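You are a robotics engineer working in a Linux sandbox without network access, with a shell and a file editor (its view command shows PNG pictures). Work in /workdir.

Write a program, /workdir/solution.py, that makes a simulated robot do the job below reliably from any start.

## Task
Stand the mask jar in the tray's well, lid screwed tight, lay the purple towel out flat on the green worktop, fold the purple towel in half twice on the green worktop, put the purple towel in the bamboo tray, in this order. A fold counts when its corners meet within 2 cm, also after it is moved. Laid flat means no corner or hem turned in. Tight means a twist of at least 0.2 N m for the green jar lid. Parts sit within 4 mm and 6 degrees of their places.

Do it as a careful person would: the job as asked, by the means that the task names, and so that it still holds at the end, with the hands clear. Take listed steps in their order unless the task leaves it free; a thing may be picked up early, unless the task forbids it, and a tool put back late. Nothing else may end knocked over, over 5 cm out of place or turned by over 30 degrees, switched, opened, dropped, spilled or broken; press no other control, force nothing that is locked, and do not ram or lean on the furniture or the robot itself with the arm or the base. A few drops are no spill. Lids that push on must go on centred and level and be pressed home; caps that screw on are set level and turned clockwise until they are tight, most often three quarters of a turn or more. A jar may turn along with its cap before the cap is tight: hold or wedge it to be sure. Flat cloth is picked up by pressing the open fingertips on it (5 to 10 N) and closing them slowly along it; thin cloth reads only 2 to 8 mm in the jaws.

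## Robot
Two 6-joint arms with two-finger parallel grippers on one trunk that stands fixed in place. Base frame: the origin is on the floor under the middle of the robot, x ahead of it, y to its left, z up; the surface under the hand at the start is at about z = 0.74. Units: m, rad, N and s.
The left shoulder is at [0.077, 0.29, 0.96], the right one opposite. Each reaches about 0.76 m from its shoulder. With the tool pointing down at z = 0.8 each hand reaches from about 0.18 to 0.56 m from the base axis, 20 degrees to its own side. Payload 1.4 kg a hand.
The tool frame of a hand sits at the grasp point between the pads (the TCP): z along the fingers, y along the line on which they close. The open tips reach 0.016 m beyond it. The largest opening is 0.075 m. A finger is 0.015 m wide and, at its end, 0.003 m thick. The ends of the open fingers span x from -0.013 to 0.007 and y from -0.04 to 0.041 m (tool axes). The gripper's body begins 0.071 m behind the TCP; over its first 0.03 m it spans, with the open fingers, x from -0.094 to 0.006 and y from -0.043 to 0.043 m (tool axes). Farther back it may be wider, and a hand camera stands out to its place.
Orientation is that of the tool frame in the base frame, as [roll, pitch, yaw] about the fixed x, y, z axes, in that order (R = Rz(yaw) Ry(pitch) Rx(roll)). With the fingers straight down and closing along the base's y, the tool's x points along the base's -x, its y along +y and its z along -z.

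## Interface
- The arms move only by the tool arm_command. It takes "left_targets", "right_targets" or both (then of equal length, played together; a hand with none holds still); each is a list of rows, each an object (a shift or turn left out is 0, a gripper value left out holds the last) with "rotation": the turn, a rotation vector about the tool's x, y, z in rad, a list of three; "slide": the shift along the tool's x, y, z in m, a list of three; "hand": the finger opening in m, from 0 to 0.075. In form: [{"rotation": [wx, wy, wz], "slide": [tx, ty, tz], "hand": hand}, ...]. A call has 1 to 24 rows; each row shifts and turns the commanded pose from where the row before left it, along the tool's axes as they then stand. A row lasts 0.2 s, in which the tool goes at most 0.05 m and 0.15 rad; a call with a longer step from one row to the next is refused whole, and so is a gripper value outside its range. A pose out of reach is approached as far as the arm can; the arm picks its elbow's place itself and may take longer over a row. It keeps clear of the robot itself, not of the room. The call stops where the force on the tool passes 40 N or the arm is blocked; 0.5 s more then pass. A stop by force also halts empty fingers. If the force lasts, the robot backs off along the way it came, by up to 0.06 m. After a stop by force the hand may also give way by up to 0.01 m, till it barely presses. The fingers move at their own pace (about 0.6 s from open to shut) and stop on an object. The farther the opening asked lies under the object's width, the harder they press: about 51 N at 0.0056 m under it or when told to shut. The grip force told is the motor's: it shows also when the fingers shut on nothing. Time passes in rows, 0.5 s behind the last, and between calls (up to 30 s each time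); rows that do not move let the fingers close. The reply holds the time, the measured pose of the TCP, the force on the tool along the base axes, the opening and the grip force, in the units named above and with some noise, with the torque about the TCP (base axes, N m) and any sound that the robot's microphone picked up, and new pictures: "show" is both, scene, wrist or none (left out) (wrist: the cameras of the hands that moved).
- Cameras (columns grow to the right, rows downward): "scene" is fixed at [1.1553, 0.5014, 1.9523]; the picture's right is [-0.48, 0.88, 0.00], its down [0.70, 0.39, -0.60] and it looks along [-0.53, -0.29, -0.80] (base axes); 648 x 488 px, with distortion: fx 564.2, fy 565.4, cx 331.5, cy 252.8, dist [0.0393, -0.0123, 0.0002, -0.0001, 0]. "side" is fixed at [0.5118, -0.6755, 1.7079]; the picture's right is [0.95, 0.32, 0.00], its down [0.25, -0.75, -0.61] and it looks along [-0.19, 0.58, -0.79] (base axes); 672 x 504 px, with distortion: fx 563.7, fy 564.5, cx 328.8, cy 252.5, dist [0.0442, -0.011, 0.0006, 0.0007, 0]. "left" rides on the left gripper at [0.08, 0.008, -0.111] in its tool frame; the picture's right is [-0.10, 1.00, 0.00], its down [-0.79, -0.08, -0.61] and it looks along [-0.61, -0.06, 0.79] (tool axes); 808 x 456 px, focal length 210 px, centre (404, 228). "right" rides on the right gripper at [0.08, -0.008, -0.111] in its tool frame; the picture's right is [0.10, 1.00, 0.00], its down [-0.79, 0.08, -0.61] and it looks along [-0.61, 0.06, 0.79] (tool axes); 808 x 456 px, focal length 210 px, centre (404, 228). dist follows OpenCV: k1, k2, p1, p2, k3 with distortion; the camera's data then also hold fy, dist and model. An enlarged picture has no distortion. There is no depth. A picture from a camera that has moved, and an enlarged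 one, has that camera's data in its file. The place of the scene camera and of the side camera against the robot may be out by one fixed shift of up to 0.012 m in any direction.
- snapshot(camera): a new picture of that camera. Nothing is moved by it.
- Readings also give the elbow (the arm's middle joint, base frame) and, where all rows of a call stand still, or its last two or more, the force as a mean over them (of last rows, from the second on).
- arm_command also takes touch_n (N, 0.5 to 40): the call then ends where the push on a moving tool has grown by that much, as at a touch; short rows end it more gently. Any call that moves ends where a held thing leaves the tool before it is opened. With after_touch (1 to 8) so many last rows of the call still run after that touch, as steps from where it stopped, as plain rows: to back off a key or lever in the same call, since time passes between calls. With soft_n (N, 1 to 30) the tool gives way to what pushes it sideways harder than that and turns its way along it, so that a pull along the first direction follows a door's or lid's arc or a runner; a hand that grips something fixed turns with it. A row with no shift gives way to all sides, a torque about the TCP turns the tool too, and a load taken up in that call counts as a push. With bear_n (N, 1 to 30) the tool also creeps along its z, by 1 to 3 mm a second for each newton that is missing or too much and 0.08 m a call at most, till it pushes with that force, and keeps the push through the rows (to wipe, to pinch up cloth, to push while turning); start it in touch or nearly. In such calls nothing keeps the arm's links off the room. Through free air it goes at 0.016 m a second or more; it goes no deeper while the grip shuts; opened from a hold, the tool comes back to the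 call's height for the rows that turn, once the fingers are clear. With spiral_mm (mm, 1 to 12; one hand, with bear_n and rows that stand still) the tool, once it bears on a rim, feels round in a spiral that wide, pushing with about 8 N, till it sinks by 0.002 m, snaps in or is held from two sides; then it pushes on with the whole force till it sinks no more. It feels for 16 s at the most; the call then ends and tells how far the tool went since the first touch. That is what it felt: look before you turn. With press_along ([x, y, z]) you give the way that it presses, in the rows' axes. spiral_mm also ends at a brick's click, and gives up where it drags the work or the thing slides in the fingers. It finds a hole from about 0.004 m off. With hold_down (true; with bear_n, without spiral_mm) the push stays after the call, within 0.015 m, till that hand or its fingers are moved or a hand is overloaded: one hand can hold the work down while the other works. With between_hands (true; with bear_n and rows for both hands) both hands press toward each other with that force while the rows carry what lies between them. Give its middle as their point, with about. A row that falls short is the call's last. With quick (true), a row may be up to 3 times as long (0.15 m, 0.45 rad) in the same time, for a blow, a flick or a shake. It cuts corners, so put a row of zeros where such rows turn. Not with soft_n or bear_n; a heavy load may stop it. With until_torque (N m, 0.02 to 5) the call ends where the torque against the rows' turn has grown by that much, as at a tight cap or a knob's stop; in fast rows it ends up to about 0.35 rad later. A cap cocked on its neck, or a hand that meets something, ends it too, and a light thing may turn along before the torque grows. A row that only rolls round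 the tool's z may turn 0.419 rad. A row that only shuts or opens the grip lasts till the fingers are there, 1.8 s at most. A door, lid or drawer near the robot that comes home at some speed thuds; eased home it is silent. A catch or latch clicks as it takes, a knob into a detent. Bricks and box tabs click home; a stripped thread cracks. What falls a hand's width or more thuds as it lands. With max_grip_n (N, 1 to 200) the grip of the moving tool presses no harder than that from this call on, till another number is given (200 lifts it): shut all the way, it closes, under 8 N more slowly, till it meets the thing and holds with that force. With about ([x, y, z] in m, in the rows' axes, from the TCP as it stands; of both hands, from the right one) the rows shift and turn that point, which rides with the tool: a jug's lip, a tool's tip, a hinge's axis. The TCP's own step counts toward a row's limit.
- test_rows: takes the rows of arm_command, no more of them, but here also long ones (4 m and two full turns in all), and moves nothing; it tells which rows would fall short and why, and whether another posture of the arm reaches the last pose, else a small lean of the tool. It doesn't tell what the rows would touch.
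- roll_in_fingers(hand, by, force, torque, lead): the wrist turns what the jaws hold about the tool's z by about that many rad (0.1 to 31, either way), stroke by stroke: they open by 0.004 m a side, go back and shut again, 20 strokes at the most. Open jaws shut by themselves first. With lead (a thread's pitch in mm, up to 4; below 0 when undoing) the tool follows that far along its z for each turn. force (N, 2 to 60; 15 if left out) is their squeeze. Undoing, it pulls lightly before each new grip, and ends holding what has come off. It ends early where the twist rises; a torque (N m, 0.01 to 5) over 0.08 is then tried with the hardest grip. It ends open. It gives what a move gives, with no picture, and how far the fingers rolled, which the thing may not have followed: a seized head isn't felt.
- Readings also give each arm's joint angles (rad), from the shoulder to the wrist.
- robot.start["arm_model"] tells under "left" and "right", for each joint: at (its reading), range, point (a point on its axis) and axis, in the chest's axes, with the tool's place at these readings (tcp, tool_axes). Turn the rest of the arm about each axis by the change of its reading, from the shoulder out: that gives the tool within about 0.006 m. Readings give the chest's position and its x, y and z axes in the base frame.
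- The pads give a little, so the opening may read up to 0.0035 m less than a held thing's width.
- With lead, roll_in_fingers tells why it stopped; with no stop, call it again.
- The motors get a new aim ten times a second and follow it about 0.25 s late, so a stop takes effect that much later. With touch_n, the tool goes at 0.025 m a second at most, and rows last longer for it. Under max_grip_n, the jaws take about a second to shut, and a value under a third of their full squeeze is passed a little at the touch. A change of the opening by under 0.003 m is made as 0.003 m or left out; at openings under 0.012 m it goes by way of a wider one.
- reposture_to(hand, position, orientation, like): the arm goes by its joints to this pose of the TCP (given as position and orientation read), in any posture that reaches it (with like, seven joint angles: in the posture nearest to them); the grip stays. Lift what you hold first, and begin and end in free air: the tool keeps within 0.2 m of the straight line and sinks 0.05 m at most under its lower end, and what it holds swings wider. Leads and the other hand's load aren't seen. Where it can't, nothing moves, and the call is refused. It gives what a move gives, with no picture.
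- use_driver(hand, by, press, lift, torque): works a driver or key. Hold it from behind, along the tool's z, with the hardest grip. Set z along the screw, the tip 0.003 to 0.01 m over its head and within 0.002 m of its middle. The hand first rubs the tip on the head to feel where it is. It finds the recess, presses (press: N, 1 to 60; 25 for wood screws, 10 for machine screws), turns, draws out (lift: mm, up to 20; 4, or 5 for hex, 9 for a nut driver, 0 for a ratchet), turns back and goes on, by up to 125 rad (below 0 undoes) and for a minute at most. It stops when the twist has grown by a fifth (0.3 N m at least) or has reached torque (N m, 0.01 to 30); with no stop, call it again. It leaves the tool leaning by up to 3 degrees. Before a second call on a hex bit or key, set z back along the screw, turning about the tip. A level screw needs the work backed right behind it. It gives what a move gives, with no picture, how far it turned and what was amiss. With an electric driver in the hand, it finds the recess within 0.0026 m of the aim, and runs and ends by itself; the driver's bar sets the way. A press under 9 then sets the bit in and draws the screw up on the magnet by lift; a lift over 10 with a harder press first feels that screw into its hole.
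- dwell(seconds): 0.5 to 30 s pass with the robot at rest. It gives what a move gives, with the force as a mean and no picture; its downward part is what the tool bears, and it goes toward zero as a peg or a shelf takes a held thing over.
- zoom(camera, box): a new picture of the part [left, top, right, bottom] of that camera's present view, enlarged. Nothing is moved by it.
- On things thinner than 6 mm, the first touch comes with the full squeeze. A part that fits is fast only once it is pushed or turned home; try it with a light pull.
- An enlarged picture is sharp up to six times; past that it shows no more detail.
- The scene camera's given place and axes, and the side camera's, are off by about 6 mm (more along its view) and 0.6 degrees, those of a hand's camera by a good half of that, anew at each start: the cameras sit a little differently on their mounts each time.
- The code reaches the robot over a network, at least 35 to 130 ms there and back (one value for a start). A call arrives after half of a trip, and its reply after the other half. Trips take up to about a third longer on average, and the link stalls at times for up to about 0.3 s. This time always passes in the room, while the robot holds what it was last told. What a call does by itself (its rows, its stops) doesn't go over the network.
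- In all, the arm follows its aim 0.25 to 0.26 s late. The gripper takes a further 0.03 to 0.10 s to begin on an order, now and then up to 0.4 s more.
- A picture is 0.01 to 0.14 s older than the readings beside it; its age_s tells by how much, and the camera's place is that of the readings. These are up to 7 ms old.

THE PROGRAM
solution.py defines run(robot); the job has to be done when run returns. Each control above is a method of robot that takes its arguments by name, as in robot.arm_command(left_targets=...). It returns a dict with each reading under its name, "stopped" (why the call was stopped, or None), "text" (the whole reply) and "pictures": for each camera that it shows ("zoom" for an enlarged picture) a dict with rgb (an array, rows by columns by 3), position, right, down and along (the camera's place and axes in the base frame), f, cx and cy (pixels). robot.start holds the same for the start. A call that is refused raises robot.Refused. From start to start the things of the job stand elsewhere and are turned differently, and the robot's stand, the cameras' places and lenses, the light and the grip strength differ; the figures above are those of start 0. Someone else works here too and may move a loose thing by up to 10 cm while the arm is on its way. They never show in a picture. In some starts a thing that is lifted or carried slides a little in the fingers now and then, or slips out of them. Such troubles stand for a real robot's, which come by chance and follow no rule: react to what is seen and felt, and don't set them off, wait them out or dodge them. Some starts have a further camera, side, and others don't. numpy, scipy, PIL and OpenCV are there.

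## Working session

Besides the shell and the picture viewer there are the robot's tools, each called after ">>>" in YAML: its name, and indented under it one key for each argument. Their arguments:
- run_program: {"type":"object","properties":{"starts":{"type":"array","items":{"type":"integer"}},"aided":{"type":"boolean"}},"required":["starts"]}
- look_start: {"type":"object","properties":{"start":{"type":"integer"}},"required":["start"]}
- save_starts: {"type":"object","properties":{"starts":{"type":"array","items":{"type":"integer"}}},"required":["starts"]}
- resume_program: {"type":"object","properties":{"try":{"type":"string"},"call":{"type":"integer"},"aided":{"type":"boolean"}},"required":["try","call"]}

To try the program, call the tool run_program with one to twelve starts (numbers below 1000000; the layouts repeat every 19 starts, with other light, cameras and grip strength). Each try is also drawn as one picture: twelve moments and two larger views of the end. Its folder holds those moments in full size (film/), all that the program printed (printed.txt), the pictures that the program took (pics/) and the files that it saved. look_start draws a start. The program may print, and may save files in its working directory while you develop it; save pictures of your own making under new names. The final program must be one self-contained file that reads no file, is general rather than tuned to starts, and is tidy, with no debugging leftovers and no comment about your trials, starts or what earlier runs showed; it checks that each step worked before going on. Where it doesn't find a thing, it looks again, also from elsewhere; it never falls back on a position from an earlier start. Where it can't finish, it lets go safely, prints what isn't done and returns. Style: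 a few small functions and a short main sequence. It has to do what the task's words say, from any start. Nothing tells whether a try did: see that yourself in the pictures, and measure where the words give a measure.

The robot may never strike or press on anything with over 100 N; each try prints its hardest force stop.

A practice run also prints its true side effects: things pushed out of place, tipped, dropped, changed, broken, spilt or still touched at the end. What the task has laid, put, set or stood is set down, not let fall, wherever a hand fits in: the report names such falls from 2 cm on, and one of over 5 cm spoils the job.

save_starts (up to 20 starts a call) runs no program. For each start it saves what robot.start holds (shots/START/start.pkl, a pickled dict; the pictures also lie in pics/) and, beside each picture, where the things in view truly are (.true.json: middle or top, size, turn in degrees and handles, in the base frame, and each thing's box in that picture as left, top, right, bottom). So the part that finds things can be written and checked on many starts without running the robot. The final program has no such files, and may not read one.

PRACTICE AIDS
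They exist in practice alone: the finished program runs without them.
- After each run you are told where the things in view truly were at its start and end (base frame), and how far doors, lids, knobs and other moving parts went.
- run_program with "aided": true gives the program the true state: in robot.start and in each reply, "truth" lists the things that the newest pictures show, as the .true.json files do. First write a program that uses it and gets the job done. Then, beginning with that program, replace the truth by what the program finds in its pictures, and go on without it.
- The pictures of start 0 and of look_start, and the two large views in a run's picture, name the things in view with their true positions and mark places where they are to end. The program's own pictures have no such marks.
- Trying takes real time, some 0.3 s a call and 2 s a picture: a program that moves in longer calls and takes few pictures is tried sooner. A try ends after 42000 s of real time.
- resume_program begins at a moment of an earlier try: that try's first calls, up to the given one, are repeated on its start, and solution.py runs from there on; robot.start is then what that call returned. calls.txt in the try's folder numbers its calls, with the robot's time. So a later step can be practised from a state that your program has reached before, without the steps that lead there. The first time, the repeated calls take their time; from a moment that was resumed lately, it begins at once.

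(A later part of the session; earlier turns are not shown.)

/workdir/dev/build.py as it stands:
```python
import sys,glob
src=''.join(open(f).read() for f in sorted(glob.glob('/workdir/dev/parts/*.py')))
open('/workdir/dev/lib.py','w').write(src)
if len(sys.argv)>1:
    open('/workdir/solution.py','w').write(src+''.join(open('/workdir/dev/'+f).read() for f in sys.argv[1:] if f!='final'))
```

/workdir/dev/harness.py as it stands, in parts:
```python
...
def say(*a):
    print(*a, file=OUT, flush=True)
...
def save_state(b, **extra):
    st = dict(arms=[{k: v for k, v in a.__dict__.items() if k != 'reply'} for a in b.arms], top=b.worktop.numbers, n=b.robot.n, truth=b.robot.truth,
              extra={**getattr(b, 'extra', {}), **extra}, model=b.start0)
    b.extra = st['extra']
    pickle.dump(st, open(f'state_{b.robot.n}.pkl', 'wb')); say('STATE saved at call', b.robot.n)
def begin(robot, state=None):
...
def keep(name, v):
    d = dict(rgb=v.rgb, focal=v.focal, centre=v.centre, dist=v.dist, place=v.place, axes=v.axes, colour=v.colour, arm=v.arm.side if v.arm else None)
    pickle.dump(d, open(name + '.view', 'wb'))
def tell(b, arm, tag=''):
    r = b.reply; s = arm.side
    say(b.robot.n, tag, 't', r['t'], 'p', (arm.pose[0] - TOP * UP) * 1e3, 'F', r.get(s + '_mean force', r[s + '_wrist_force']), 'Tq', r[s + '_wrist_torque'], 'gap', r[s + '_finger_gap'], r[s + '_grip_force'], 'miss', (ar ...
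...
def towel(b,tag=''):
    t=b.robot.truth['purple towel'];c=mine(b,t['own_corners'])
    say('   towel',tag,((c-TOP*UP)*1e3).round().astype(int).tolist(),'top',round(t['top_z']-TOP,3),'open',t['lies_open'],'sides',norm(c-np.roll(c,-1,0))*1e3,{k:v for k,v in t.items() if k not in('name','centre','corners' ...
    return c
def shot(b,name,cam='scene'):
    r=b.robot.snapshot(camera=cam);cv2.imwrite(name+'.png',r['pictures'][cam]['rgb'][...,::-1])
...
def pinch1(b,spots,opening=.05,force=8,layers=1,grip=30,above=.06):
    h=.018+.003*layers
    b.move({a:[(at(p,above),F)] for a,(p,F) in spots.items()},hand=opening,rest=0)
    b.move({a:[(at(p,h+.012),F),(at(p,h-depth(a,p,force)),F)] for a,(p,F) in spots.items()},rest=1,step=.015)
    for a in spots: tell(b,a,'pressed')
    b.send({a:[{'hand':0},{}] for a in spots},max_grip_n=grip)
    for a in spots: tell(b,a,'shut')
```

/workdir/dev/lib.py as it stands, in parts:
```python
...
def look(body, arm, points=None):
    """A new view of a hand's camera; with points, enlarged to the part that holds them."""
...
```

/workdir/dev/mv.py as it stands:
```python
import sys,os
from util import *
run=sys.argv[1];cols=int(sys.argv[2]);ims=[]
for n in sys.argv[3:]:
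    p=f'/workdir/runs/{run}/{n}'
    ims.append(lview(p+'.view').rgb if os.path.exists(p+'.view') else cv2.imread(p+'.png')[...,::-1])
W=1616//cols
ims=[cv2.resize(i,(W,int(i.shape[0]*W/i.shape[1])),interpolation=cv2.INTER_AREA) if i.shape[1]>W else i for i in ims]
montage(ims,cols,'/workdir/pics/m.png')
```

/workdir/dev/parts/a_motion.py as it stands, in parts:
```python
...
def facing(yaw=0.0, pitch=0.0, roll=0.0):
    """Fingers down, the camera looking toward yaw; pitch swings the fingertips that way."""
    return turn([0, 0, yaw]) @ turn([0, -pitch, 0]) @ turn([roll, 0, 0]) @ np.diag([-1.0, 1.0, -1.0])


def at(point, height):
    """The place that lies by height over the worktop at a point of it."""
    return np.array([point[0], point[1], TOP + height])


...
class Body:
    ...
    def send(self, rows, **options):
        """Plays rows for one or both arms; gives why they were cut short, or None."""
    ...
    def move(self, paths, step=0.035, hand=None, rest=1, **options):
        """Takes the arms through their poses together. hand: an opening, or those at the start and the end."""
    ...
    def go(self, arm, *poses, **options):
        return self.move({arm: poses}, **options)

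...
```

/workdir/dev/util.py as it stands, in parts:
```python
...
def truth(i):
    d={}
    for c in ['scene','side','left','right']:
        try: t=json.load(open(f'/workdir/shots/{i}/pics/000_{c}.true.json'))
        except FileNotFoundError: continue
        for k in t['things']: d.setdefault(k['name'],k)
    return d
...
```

View /workdir/pics/m.png

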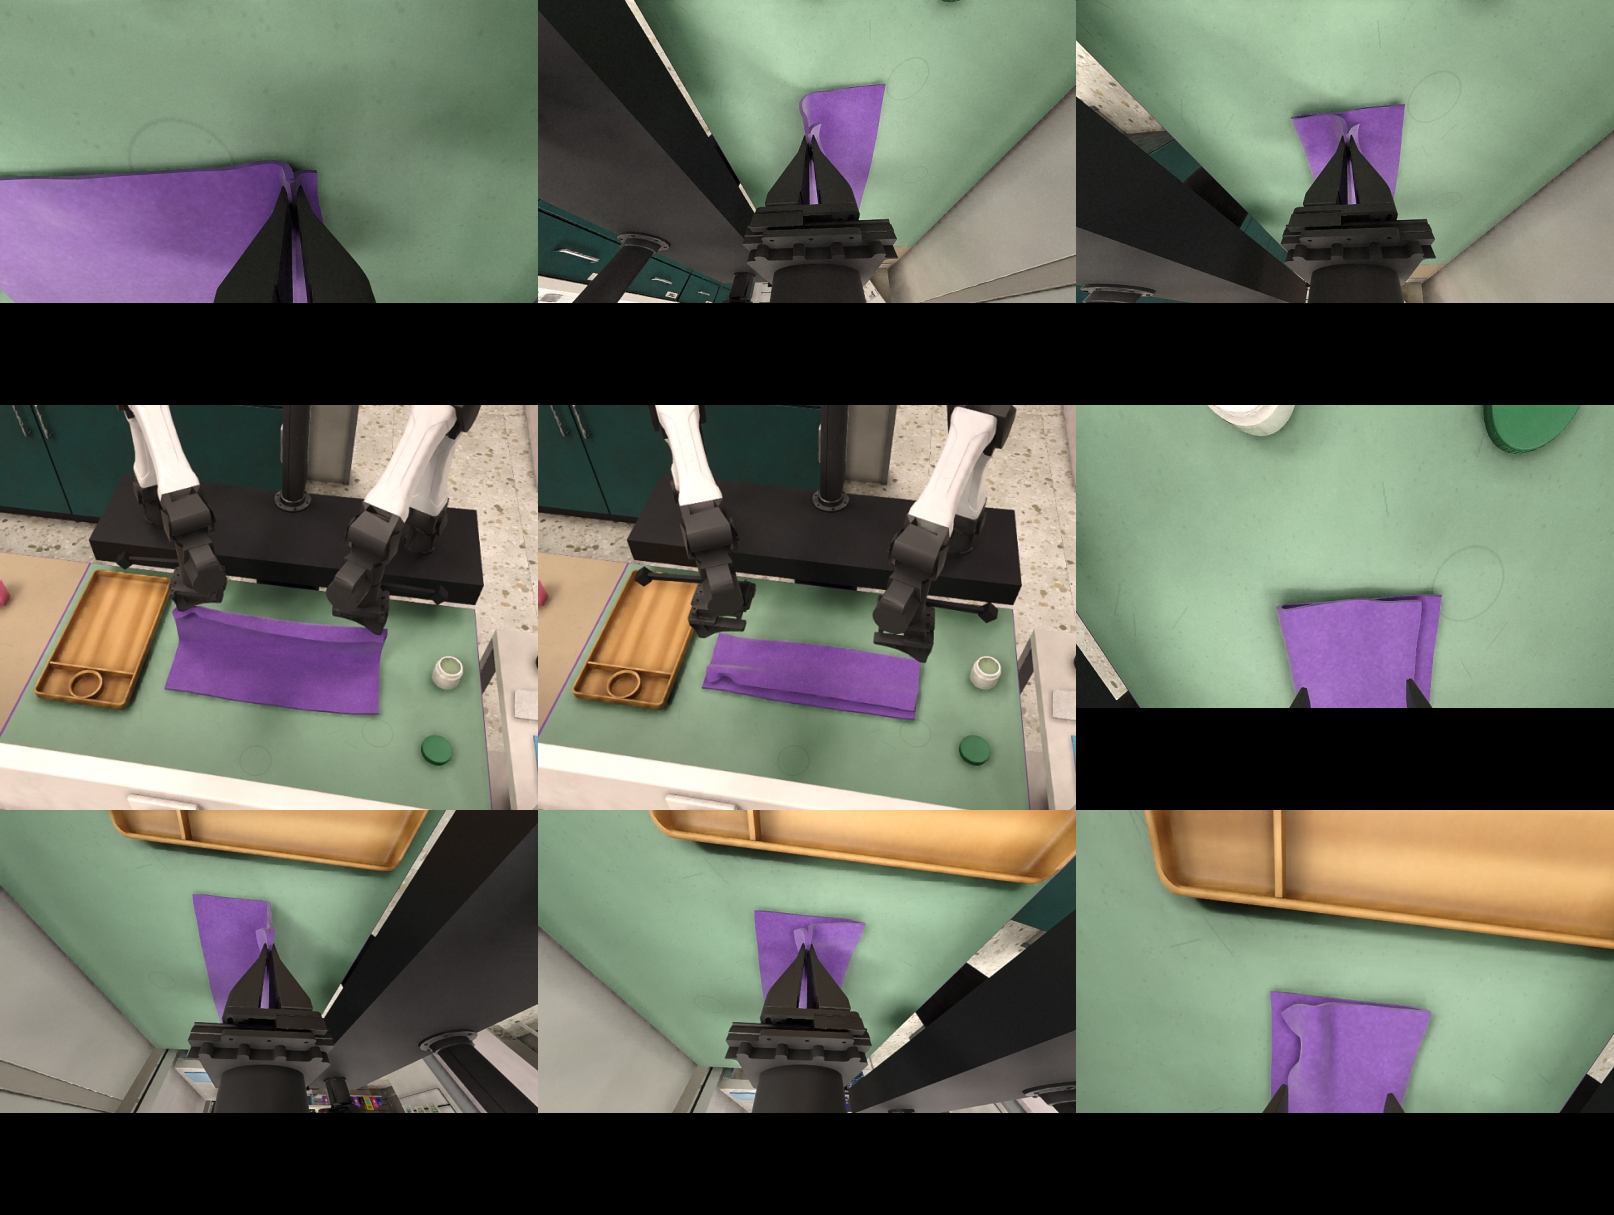

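```bash
cd /workdir/dev; cat > exp16.py <<'EOF'
def run(robot):
    b=begin(robot,'/workdir/runs/016_start13/state_86.pkl');L,R=b.arms
    tests=[(.055,6,0,.20,-.15),(.055,14,0,.13,-.09),(.075,6,0,.19,-.14),(.075,14,0,.12,-.08),(.04,14,0,.2,-.15),(.055,14,1,.21,-.165),(.075,8,1,.16,-.12),(.055,22,0,.18,-.13)]
    for i,(op,f,across,yl,yr) in enumerate(tests):
        P={L:np.array([.37,yl]),R:np.array([.37,yr])};F=lambda a:facing(-a.sign*across*np.pi/2)
        say('TEST',op,f,across)
        pinch1(b,{a:(P[a],F(a)) for a in b.arms},opening=op,force=f,layers=2,above=.05)
        b.move({a:[(at(P[a],.075),F(a))] for a in b.arms},step=.025);say('   gaps',L.gap,R.gap);shot(b,f's{i}');towel(b)
        b.move({a:[(at(P[a],.012),F(a))] for a in b.arms},step=.025)
        b.send({a:[{'hand':op}] for a in b.arms})
        b.move({a:[(at(P[a],.06),F(a))] for a in b.arms},step=.025,rest=0)
    shot(b,'e');towel(b)
EOF
python3 build.py harness.py exp16.py
```

```text
(no output)
```

>>> resume_program:
  try: "runs/016_start13"
  call: 86
  aided: true

```text
start 13: the program ran to its end; ended at 229 s after 65 calls; force stops 2, the hardest at 40 N; side effects: fa towel is still touched; picture: runs/017_start13/film.png
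truly, at the start (base frame, m): mask jar middle [0.328, 0.376, 0.764], turned -78.0 degrees; green jar lid middle [0.495, 0.354, 0.747], turned 57.0 degrees; purple towel middle [0.368, 0.01, 0.766], its own corners [[0.296, -0.061, 0.743], [0.461, -0.083, 0.743], [0.45, 0.109, 0.743], [0.284, -0.035, 0.769]], 26% lying open; green worktop top [0.435, -0.012, 0.74], turned -90.0 degrees; tray top [0.301, -0.348, 0.745], turned -90.0 degrees; compact lid middle [0.305, 0.57, 0.814], turned to -0.0 degrees (shut 0.0, open 115.0); blush compact middle [0.305, 0.57, 0.805], turned -90.0 degrees; tester wipe middle [0.404, 0.517, 0.804], its own corners [[0.373, 0.55, 0.803], [0.375, 0.49, 0.803], [0.435, 0.484, 0.803], [0.433, 0.544, 0.803]], 100% lying open; stray mascara middle [0.395, 0.63, 0.86], turned 0.0 degrees; tester brush middle [0.338, 0.687, 0.808], turned 86.0 degrees; bamboo tray middle [0.337, -0.348, 0.753], turned -90.0 degrees; tester brush middle [0.338, 0.727, 0.808], turned 86.0 degrees; glass cloth middle [0.538, 0.588, 0.803], its own corners [[0.459, 0.66, 0.804], [0.467, 0.512, 0.803], [0.614, 0.517, 0.803], [0.606, 0.665, 0.803]], 100% lying open
truly, at the end (base frame, m): mask jar middle [0.328, 0.376, 0.764], turned -78.0 degrees; green jar lid middle [0.495, 0.354, 0.747], turned 57.0 degrees; purple towel middle [0.373, -0.061, 0.751], its own corners [[0.439, -0.234, 0.743], [0.434, -0.23, 0.75], [0.404, 0.106, 0.752], [0.408, 0.121, 0.746]], 41% lying open; green worktop top [0.435, -0.012, 0.74], turned -90.0 degrees; tray top [0.301, -0.348, 0.745], turned -90.0 degrees; bamboo tray middle [0.337, -0.348, 0.753], turned -90.0 degrees; tester wipe middle [0.404, 0.517, 0.804], its own corners [[0.373, 0.55, 0.803], [0.375, 0.49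, 0.803], [0.435, 0.484, 0.803], [0.433, 0.544, 0.803]], 100% lying open; blush compact middle [0.305, 0.57, 0.805], turned -90.0 degrees; compact lid middle [0.305, 0.57, 0.814], turned to -0.0 degrees (shut 0.0, open 115.0); glass cloth middle [0.538, 0.588, 0.803], its own corners [[0.459, 0.66, 0.804], [0.467, 0.512, 0.803], [0.614, 0.517, 0.803], [0.606, 0.665, 0.803]], 100% lying open
truly, parts that move: compact lid turns from 0 (shut) to 115 (open) degrees: -0 at the start, -0 to -0 on the way, -0 at the end
```

```bash
cd /workdir/dev; cat ../runs/017_start13/dev.txt | sed 's/Tq \[[^]]*\]//; s/miss.*//; s/sides.*//' | cut -c1-200; python3 mv.py 017_start13 4 s0 s1 s2 s3 s4 s5 s6 e
```

```text
TEST 0.055 6 0
88 pressed t 122.2 p [372.6 197.5  24.5] F [-2.2, 0.2, 6.2]  gap 0.0549 0.1 
88 pressed t 122.2 p [ 370.9 -149.7   24.1] F [-1.4, -1.1, 4.6]  gap 0.0552 0.0 
89 shut t 125.9 p [374.6 191.   25. ] F [-1.16, -0.73, 6.98]  gap 0.0121 26.2 
89 shut t 125.9 p [ 372.7 -140.6   23.7] F [-0.06, 1.16, 3.99]  gap 0.0043 32.3 
   gaps 0.0093 0.0043
   towel  [[445, -180, 3], [432, -160, 51], [433, 211, 54], [444, 215, 43]] top 0.079 open 0.45 
TEST 0.055 14 0
96 pressed t 133.9 p [373.1 127.9  22.5] F [-1.9, 1.5, 13.9]  gap 0.0552 0.1 
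96 pressed t 133.9 p [372.5 -91.8  21.6] F [-1.2, -2.0, 12.2]  gap 0.0552 0.0 
97 shut t 137.1 p [375.5 118.1  23.3] F [-1.63, 0.51, 13.21]  gap 0.0136 27.5 
97 shut t 137.1 p [374.7 -78.8  22.8] F [-0.39, -0.17, 11.97]  gap 0.0062 38.4 
   gaps 0.0093 0.0047
   towel  [[448, -169, 3], [445, -131, 10], [445, 159, 10], [452, 167, 6]] top 0.078 open 0.4 
  ! 101 arm_command ["right hand out of reach, approached as far as the arm can: row 1 (row 1: the arm can't take that pose from this posture; short by 0.0 m and 0.052 rad)"]
TEST 0.075 6 0
104 pressed t 145.2 p [365.6 198.   22.9] F [-3.7, 2.5, 14.1]  gap 0.0747 0.1 
104 pressed t 145.2 p [ 368.6 -150.3   21.9] F [-1.8, -0.8, 13.6]  gap 0.0747 0.2 
105 shut t 148.9 p [367.8 176.2  21.5] F [-1.47, -1.89, 11.31]  gap 0.0081 32.7 
105 shut t 148.9 p [ 371.8 -131.9   22.3] F [-1.17, 1.3, 12.81]  gap 0.0115 26.4 
   gaps 0.0068 0.0109
   towel  [[444, -168, 3], [446, -134, 59], [436, 202, 45], [426, 208, 31]] top 0.073 open 0.39 
TEST 0.075 14 0
112 pressed t 157.2 p [366.3 131.1  23.1] F [-3.5, 3.0, 20.3]  gap 0.075 0.1 
112 pressed t 157.2 p [368.4 -92.8  19.7] F [-3.2, -2.6, 20.9]  gap 0.075 0.1 
113 shut t 161.3 p [368.8 120.4  21.9] F [-0.4, 0.13, 20.93]  gap 0.0099 11.3 
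113 shut t 161.3 p [372.7 -77.3  19.7] F [-0.89, -0.66, 20.0]  gap 0.009 26.8 
   gaps 0.0084 0.0081
   towel  [[451, -158, 3], [448, -123, 12], [437, 136, 14], [448, 141, 5]] top 0.08 open 0.36 
  ! 117 arm_command ["right hand out of reach, approached as far as the arm can: row 1 (row 1: the arm can't take that pose from this posture; short by 0.0 m and 0.07 rad)"]
TEST 0.04 14 0
120 pressed t 170.8 p [366.6 210.3  16.8] F [-4.3, 1.7, 21.6]  gap 0.0397 0.1 
120 pressed t 170.8 p [ 371.8 -161.3   18.4] F [-3.4, -0.9, 28.6]  gap 0.04 0.4 
121 shut t 173.2 p [369.  203.5  15.9] F [-2.04, -0.17, 21.24]  gap 0.0 43.3 
121 shut t 173.2 p [ 372.8 -162.1   18.3] F [-2.64, -1.31, 28.71]  gap 0.0139 27.3 
   gaps 0.0 0.0124
   towel  [[463, -246, 3], [455, -214, 10], [437, 142, 12], [443, 157, 6]] top 0.054 open 0.48 
TEST 0.055 14 1
128 pressed t 189.1 p [367.8 224.3  16.1] F [-3.8, -1.2, 25.2]  gap 0.0552 1.2 
128 pressed t 189.1 p [ 373.3 -183.9   17.6] F [-5.4, 2.0, 31.8]  gap 0.0546 0.0 
129 shut t 192.7 p [366.2 223.4  16.1] F [-3.96, -3.33, 24.22]  gap 0.0 7.8 
129 shut t 192.7 p [ 379.1 -186.5   18.2] F [-4.8, 1.96, 31.1]  gap 0.0099 26.6 
   gaps 0.0 0.0084
   towel  [[458, -133, 3], [437, -131, 15], [401, 102, 12], [405, 118, 6]] top 0.066 open 0.39 
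TEST 0.075 8 1
136 pressed t 205.2 p [367.  174.4  16.7] F [-4.7, -0.2, 19.3]  gap 0.075 0.0 
136 pressed t 205.2 p [ 370.7 -146.4   19.3] F [-4.1, -1.5, 26.4]  gap 0.075 0.0 
137 shut t 209.6 p [366.7 172.6  16.7] F [-2.97, -1.44, 18.14]  gap 0.0 7.6 
137 shut t 209.6 p [ 373.4 -147.9   19. ] F [-3.32, -0.3, 25.1]  gap 0.0158 26.1 
   gaps 0.0 0.0143
   towel  [[453, -90, 5], [440, -94, 15], [402, 101, 12], [406, 116, 6]] top 0.075 open 0.36 
TEST 0.055 22 0
144 pressed t 220.1 p [365.8 189.2  15.7] F [-4.9, 4.0, 30.1]  gap 0.0546 0.1 
144 pressed t 220.1 p [ 366.1 -147.9   13.6] F [-3.5, -3.1, 35.3]  gap 0.0549 0.5 
  ! 145 arm_command ['stopped in row 1 (left hand): the force on the tool passed its limit at 40 N (the readings are from after the stop); the commanded pose is now the measured one']
145 shut t 223.4 p [365.9 184.   19.5] F [-1.67, 0.53, 29.08]  gap 0.0 0.1 
145 shut t 223.4 p [ 365.9 -147.4   23.2] F [-1.85, -2.05, 35.16]  gap 0.0096 21.2 
   gaps 0.0 0.009
   towel  [[443, -190, 3], [439, -187, 9], [401, 103, 12], [405, 119, 6]] top 0.089 open 0.37 
  ! 148 arm_command ['stopped in row 4 (left hand): the force on the tool passed its limit at 40 N (the readings are from after the stop); the commanded pose is now the measured one']
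   towel  [[434, -235, 3], [429, -231, 10], [400, 105, 12], [404, 120, 6]] top 0.046 open 0.41 
```

View /workdir/pics/m.png

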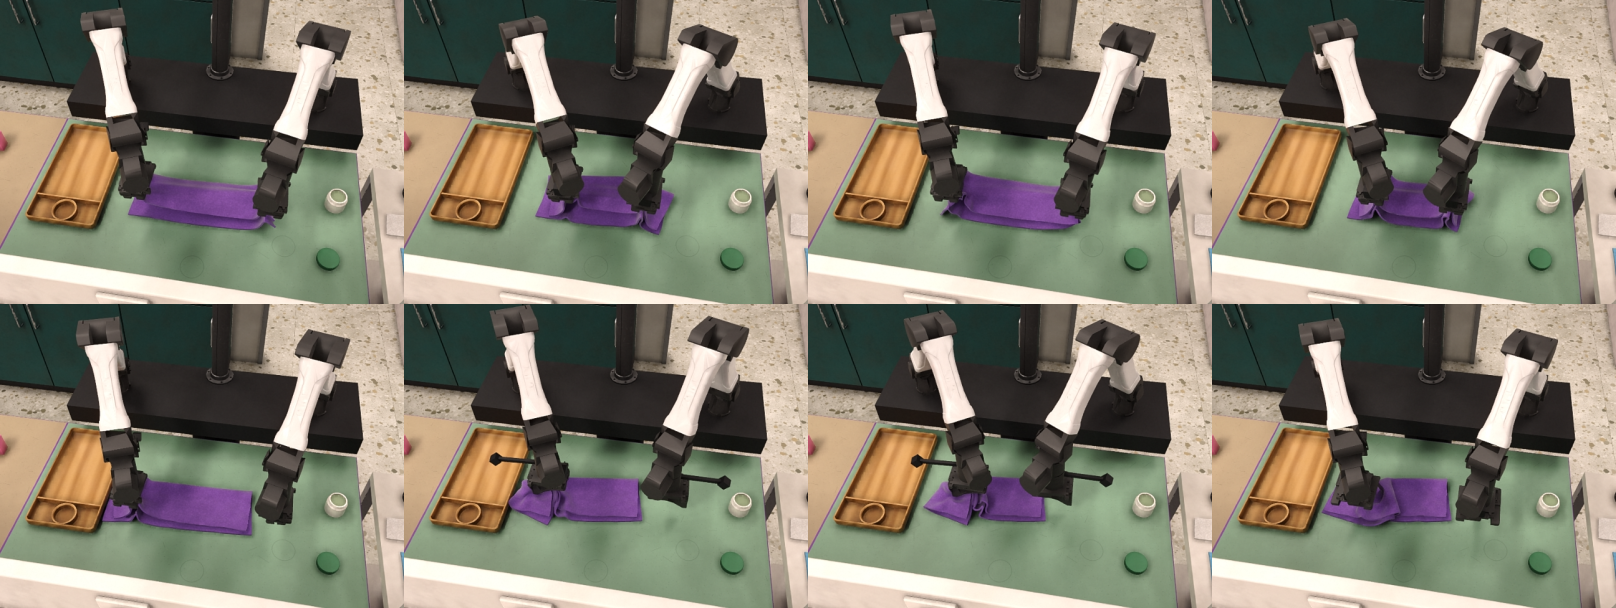

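```bash
cd /workdir/dev; python3 - <<'EOF'
from util import *
for i in range(19):
    T=truth(i);f=lambda v:tuple(int(round(x*1000)) for x in v[:2])
    g=lambda n,k='centre':f(T[n][k]) if n in T else None
    t=T['purple towel']
    print(i,'top',g('green worktop','top'),'jar',g('mask jar'),'lid',g('green jar lid'),'tw',f(t['centre']),[f(np.subtract(c,t['centre']))+(int(round((c[2]-.74)*1000)),) for c in t['own_corners']])
EOF
```

```text
0 top (435, -12) jar (412, 370) lid (506, 371) tw (357, 93) [(-87, -21, 3), (34, -124, 3), (114, 41, 3), (-100, 18, 25)]
1 top (585, 38) jar (620, 358) lid (433, 340) tw (547, 82) [(-92, -54, 3), (73, -102, 3), (128, 48, 3), (-92, -47, 36)]
2 top (435, -12) jar (554, 383) lid (461, 219) tw (354, 99) [(-76, -77, 3), (96, -88, 3), (91, 90, 14), (-78, -61, 32)]
3 top (535, 38) jar (559, 282) lid (297, 427) tw (525, 118) [(-87, -72, 3), (81, -103, 3), (68, 73, 22), (-89, -39, 33)]
4 top (535, -12) jar (332, 252) lid (660, 279) tw (562, 68) [(-95, -47, 3), (57, -118, 3), (150, 24, 9), (-93, -22, 29)]
5 top (435, -12) jar (366, 229) lid (389, 393) tw (415, 8) [(-89, -47, 3), (63, -112, 3), (106, 60, 3), (-89, -30, 45)]
6 top (435, -12) jar (444, 321) lid (365, 188) tw (416, 55) [(-94, -38, 3), (46, -125, 3), (118, 48, 3), (-103, 30, 22)]
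7 top (535, -12) jar (315, 230) lid (519, 296) tw (552, 49) [(-90, -46, 3), (65, -113, 3), (138, 30, 14), (-94, -24, 22)]
8 top (485, 38) jar (354, 429) lid (437, 304) tw (411, 114) [(-86, -20, 3), (33, -122, 3), (106, 28, 8), (-87, -19, 52)]
9 top (485, -62) jar (371, 307) lid (294, 88) tw (428, 23) [(-91, -64, 3), (75, -101, 3), (76, 87, 16), (-78, -64, 41)]
10 top (535, -12) jar (444, 243) lid (353, 292) tw (441, 39) [(-89, -23, 3), (36, -122, 3), (117, 28, 15), (-95, -7, 37)]
11 top (435, -62) jar (498, 170) lid (252, 165) tw (394, 81) [(-82, -57, 3), (78, -98, 3), (137, 14, 3), (-93, -41, 19)]
12 top (435, 38) jar (484, 354) lid (190, 397) tw (372, 141) [(-76, -81, 3), (95, -88, 3), (127, 69, 7), (-84, -50, 22)]
13 top (435, -12) jar (328, 376) lid (495, 354) tw (368, 10) [(-72, -71, 3), (93, -93, 3), (82, 99, 3), (-84, -45, 29)]
14 top (535, -12) jar (506, 336) lid (432, 227) tw (466, 62) [(-92, -57, 3), (74, -101, 3), (136, 48, 3), (-91, -56, 29)]
15 top None jar (674, 350) lid (506, 318) tw (498, 33) [(-86, -20, 3), (34, -123, 3), (135, 1, 19), (-100, -21, 37)]
16 top (435, 88) jar (365, 344) lid (238, 479) tw (407, 213) [(-81, -53, 3), (73, -111, 3), (113, 77, 3), (-100, -17, 37)]
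17 top (435, 38) jar (545, 267) lid (253, 324) tw (439, 132) [(-75, -73, 3), (89, -88, 3), (94, 86, 26), (-85, -54, 33)]
18 top (435, 38) jar (497, 258) lid (583, 413) tw (464, 122) [(-86, -23, 3), (35, -126, 3), (104, 27, 3), (-98, -19, 38)]
```

```bash
cd /workdir/dev; cat >> harness.py <<'EOF'
def fold1(b,c):
    L,R=b.arms;far={R:c[1,:2],L:c[2,:2]}
    P={a:far[a]+[-.033,-a.sign*.014] for a in b.arms}
    F=lambda a:facing(-a.sign*np.pi/2)
    pinch1(b,{a:(P[a],F(a)) for a in b.arms},opening=.045)
    yc=(P[L][1]+P[R][1])/2
    def both(*path,**k): return b.move({a:[(at([x if x else P[a][0],yc+a.sign*.208 if x else P[a][1]],h),F(a)) for x,h in path] for a in b.arms},**k)
    both((0,.04),(.48,.2),(.52,.31),step=.03,rest=2)
    both((.44,.26),(.31,.13),step=.03,rest=1);shot(b,'f1a');c=towel(b)
    free={R:c[0,:2],L:c[3,:2]}
    def fin(*path,**k): return b.move({a:[(at(free[a]+[dx,-a.sign*.011],h),F(a)) for dx,h in path] for a in b.arms},**k)
    fin((-.11,.105),(-.065,.06),(-.048,.035),(-.048,.012),step=.02);shot(b,'f1b');towel(b);tell(b,L);tell(b,R)
    fin((-.014,.012),step=.006,hand=(.004,.07));tell(b,L);tell(b,R)
    fin((-.014,.06),(-.06,.16));shot(b,'f1c');return towel(b,'FOLD1')
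EOF
cat > exp17.py <<'EOF'
def run(robot):
    b=begin(robot,'/workdir/runs/013_start13/state_58.pkl');L,R=b.arms
    shot(b,'s0');c=fold1(b,towel(b))
    b.go(L,(at([.35,.33],.2),facing(-.8)));save_state(b)
    e=(c[0,:2]+c[1,:2])/2;P=e+[-.068,.047]
    pinch1(b,{R:(P,facing())},opening=.075,layers=2,force=10);shot(b,'s1');towel(b);keep('p',look(b,R))
    y=-.1;F=facing(-np.pi/2)
    b.go(R,(at(P,.05),facing()),(at([.36,.0],.22),facing(-.5)),(at([.34,.0],.44),facing(-1.2)),step=.03,rest=0);shot(b,'s2');towel(b)
    b.go(R,(at([.24,y],.44),F),step=.03,rest=4);shot(b,'s3');towel(b);tell(b,R)
    b.go(R,(at([.33,y],.385),F),(at([.53,y],.2),F),step=.03,rest=1);shot(b,'s4');c=towel(b);keep('q',look(b,R))
    free=(c[2,:2]+c[3,:2])/2;free[1]+=0
    say('free',free*1e3)
    def fin(*path,**k): return b.go(R,*[(at([free[0]+dx,y],h),F) for dx,h in path],**k)
    fin((.17,.15),(.11,.075),step=.025);shot(b,'s5');towel(b);keep('r',look(b,R))
    fin((.08,.04),(.08,.018),step=.02);shot(b,'s6');towel(b);tell(b,R)
    fin((.043,.018),step=.006,hand=(.009,.075));tell(b,R)
    fin((.043,.07),(.1,.18));shot(b,'s7');towel(b,'FOLD2');keep('t',look(b,R))
    save_state(b)
EOF
python3 build.py harness.py exp17.py
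```

```text
(no output)
```

>>> resume_program:
  try: "runs/013_start13"
  call: 58
  aided: true

```text
start 13: the program crashed; ended at 132 s after 20 calls; force stops 0; side effects: fa towel is still touched; picture: runs/018_start13/film.png
truly, at the start (base frame, m): mask jar middle [0.328, 0.376, 0.764], turned -78.0 degrees; green jar lid middle [0.495, 0.354, 0.747], turned 57.0 degrees; purple towel middle [0.368, 0.01, 0.766], its own corners [[0.296, -0.061, 0.743], [0.461, -0.083, 0.743], [0.45, 0.109, 0.743], [0.284, -0.035, 0.769]], 26% lying open; green worktop top [0.435, -0.012, 0.74], turned -90.0 degrees; tray top [0.301, -0.348, 0.745], turned -90.0 degrees; compact lid middle [0.305, 0.57, 0.814], turned to -0.0 degrees (shut 0.0, open 115.0); blush compact middle [0.305, 0.57, 0.805], turned -90.0 degrees; tester wipe middle [0.404, 0.517, 0.804], its own corners [[0.373, 0.55, 0.803], [0.375, 0.49, 0.803], [0.435, 0.484, 0.803], [0.433, 0.544, 0.803]], 100% lying open; stray mascara middle [0.395, 0.63, 0.86], turned 0.0 degrees; tester brush middle [0.338, 0.687, 0.808], turned 86.0 degrees; bamboo tray middle [0.337, -0.348, 0.753], turned -90.0 degrees; tester brush middle [0.338, 0.727, 0.808], turned 86.0 degrees; glass cloth middle [0.538, 0.588, 0.803], its own corners [[0.459, 0.66, 0.804], [0.467, 0.512, 0.803], [0.614, 0.517, 0.803], [0.606, 0.665, 0.803]], 100% lying open
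truly, at the end (base frame, m): mask jar middle [0.328, 0.376, 0.764], turned -78.0 degrees; green jar lid middle [0.495, 0.354, 0.747], turned 57.0 degrees; purple towel middle [0.359, 0.01, 1.006], its own corners [[0.359, -0.051, 1.121], [0.346, -0.042, 1.129], [0.397, -0.06, 0.813], [0.365, -0.033, 0.786]], 7% lying open; green worktop top [0.435, -0.012, 0.74], turned -90.0 degrees; tray top [0.301, -0.348, 0.745], turned -90.0 degrees; tester wipe middle [0.404, 0.517, 0.804], its own corners [[0.373, 0.55, 0.803], [0.375, 0.49, 0.803], [0.435, 0.484, 0.803], [0.433, 0.544, 0.803]], 100% lying open; compact lid middle [0.305, 0.57, 0.814], turned to -0.0 degrees (shut 0.0, open 115.0); blush compact middle [0.305, 0.57, 0.805], turned -90.0 degrees; stray mascara middle [0.395, 0.63, 0.86], turned 0.0 degrees; glass cloth middle [0.538, 0.588, 0.803], its own corners [[0.459, 0.66, 0.804], [0.467, 0.512, 0.803], [0.614, 0.517, 0.803], [0.606, 0.665, 0.803]], 100% lying open; tester brush middle [0.338, 0.687, 0.808], turned 86.0 degrees; tester brush middle [0.338, 0.727, 0.808], turned 86.0 degrees
truly, parts that move: compact lid turns from 0 (shut) to 115 (open) degrees: -0 at the start, -0 to -0 on the way, -0 at the end
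Traceback (most recent call last):
  File "solution.py", line 650, in run
    b.go(R,(at([.24,y],.44),F),step=.03,rest=4);shot(b,'s3');towel(b);tell(b,R)
    ~~~~^^^^^^^^^^^^^^^^^^^^^^^^^^^^^^^^^^^^^^^
  File "solution.py", line 227, in go
    return self.move({arm: poses}, **options)
           ~~~~~~~~~^^^^^^^^^^^^^^^^^^^^^^^^^
  File "solution.py", line 213, in move
    plans = {arm: arm.rows_to(poses) for arm, poses in fill_in(paths, step).items()}
                  ~~~~~~~~~~~^^^^^^^
  File "solution.py", line 149, in rows_to
    goal = self.chain(self.solve(place, self.lean(place, axes)))[:2]
                                        ~~~~~~~~~^^^^^^^^^^^^^
  File "solution.py", line 143, in lean
    raise Failed(f"the {self.side} hand can't reach {np.round(place, 2)}")
<run_path>.Failed: the right hand can't reach [ 0.3 -0.1  1.2]
```

```bash
cd /workdir/dev; cat > sd.sh <<'EOF'
sed 's/Tq \[[^]]*\]//; s/ top [0-9.]*//; s/ {}//' /workdir/runs/$1/dev.txt | cut -c1-220
EOF
sh sd.sh 018_start13; python3 mv.py 018_start13 3 f1c p s2 s3 s4 q r s7 t
```

```text
   towel  [[275, -181, 3], [548, -189, 4], [558, 237, 9], [290, 256, 3]] open 0.99 sides [273.1 426.1 268.7 437.2]
61 pressed t 99.0 p [527.3 224.3  20.4] F [-2.9, 0.5, 9.6]  gap 0.045 0.0 miss [ 2.6  1.6 27.4]
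61 pressed t 99.0 p [ 517.6 -173.7   19.7] F [-3.3, -0.7, 8.6]  gap 0.0453 0.1 miss [ 2.5  1.4 26.2]
62 shut t 102.2 p [529.8 225.3  20.4] F [-1.26, -0.04, 8.47]  gap 0.0043 33.4 miss [ 5.1  2.6 27.4]
62 shut t 102.2 p [ 519.5 -174.4   20. ] F [-3.28, -0.65, 8.34]  gap 0.0043 32.2 miss [ 4.3  0.7 26.5]
   towel  [[444, -189, 3], [332, -196, 97], [328, 236, 98], [433, 244, 10]] open 0.51 sides [146.4 432.  137.2 433.2]
   towel  [[448, -188, 3], [417, -189, 9], [404, 241, 4], [443, 238, 10]] open 0.52 sides [ 31.6 430.3  39.6 426.1]
67  t 111.7 p [388.4 230.4  22.7] F [-3.3, 0.2, 9.5]  gap 0.0043 31.4 miss [ 3.7 -2.5 10.8]
67  t 111.7 p [ 397.4 -174.4   23.5] F [-2.9, 1.5, 5.4]  gap 0.0043 32.5 miss [ 1.2  3.6 11.6]
68  t 113.8 p [414.5 231.5  22.7] F [-2.8, -1.3, 7.1]  gap 0.0698 1.0 miss [-4.3 -1.5 10.7]
68  t 113.8 p [ 423.1 -176.9   22.1] F [-1.0, 2.8, 4.1]  gap 0.0698 0.9 miss [-7.2  1.1  9.9]
   towel FOLD1 [[454, -188, 3], [445, -187, 10], [424, 242, 9], [439, 239, 9]] open 0.52 sides [ 11.4 429.6  15.3 427.3]
STATE saved at call 71
73 pressed t 122.9 p [ 384.7 -139.6   22.4] F [-2.2, -0.9, 9.0]  gap 0.0744 0.1 miss [ 3.   0.9 17.6]
74 shut t 126.5 p [ 385.2 -137.    22.8] F [-1.0, -0.35, 8.64]  gap 0.0139 27.0 miss [ 3.5  3.4 18.1]
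   towel  [[446, -169, 4], [433, -173, 10], [427, 219, 11], [440, 224, 9]] open 0.47 sides [ 14.9 392.1  14.1 393.1]
   towel  [[354, -52, 381], [341, -43, 389], [395, -60, 73], [362, -34, 47]] open 0.08 sides [ 17.7 321.   49.4 334.6][ WARN:0@0.274] global loadsave.cpp:275 findDecoder imread_('/workdir/runs/018_start13/s3.png'): can't open/read file: check file path/integrity
Traceback (most recent call last):
  File "/workdir/dev/mv.py", line 6, in <module>
    ims.append(lview(p+'.view').rgb if os.path.exists(p+'.view') else cv2.imread(p+'.png')[...,::-1])
                                                                      ~~~~~~~~~~~~~~~~~~~~^^^^^^^^^^
TypeError: 'NoneType' object is not subscriptable
```

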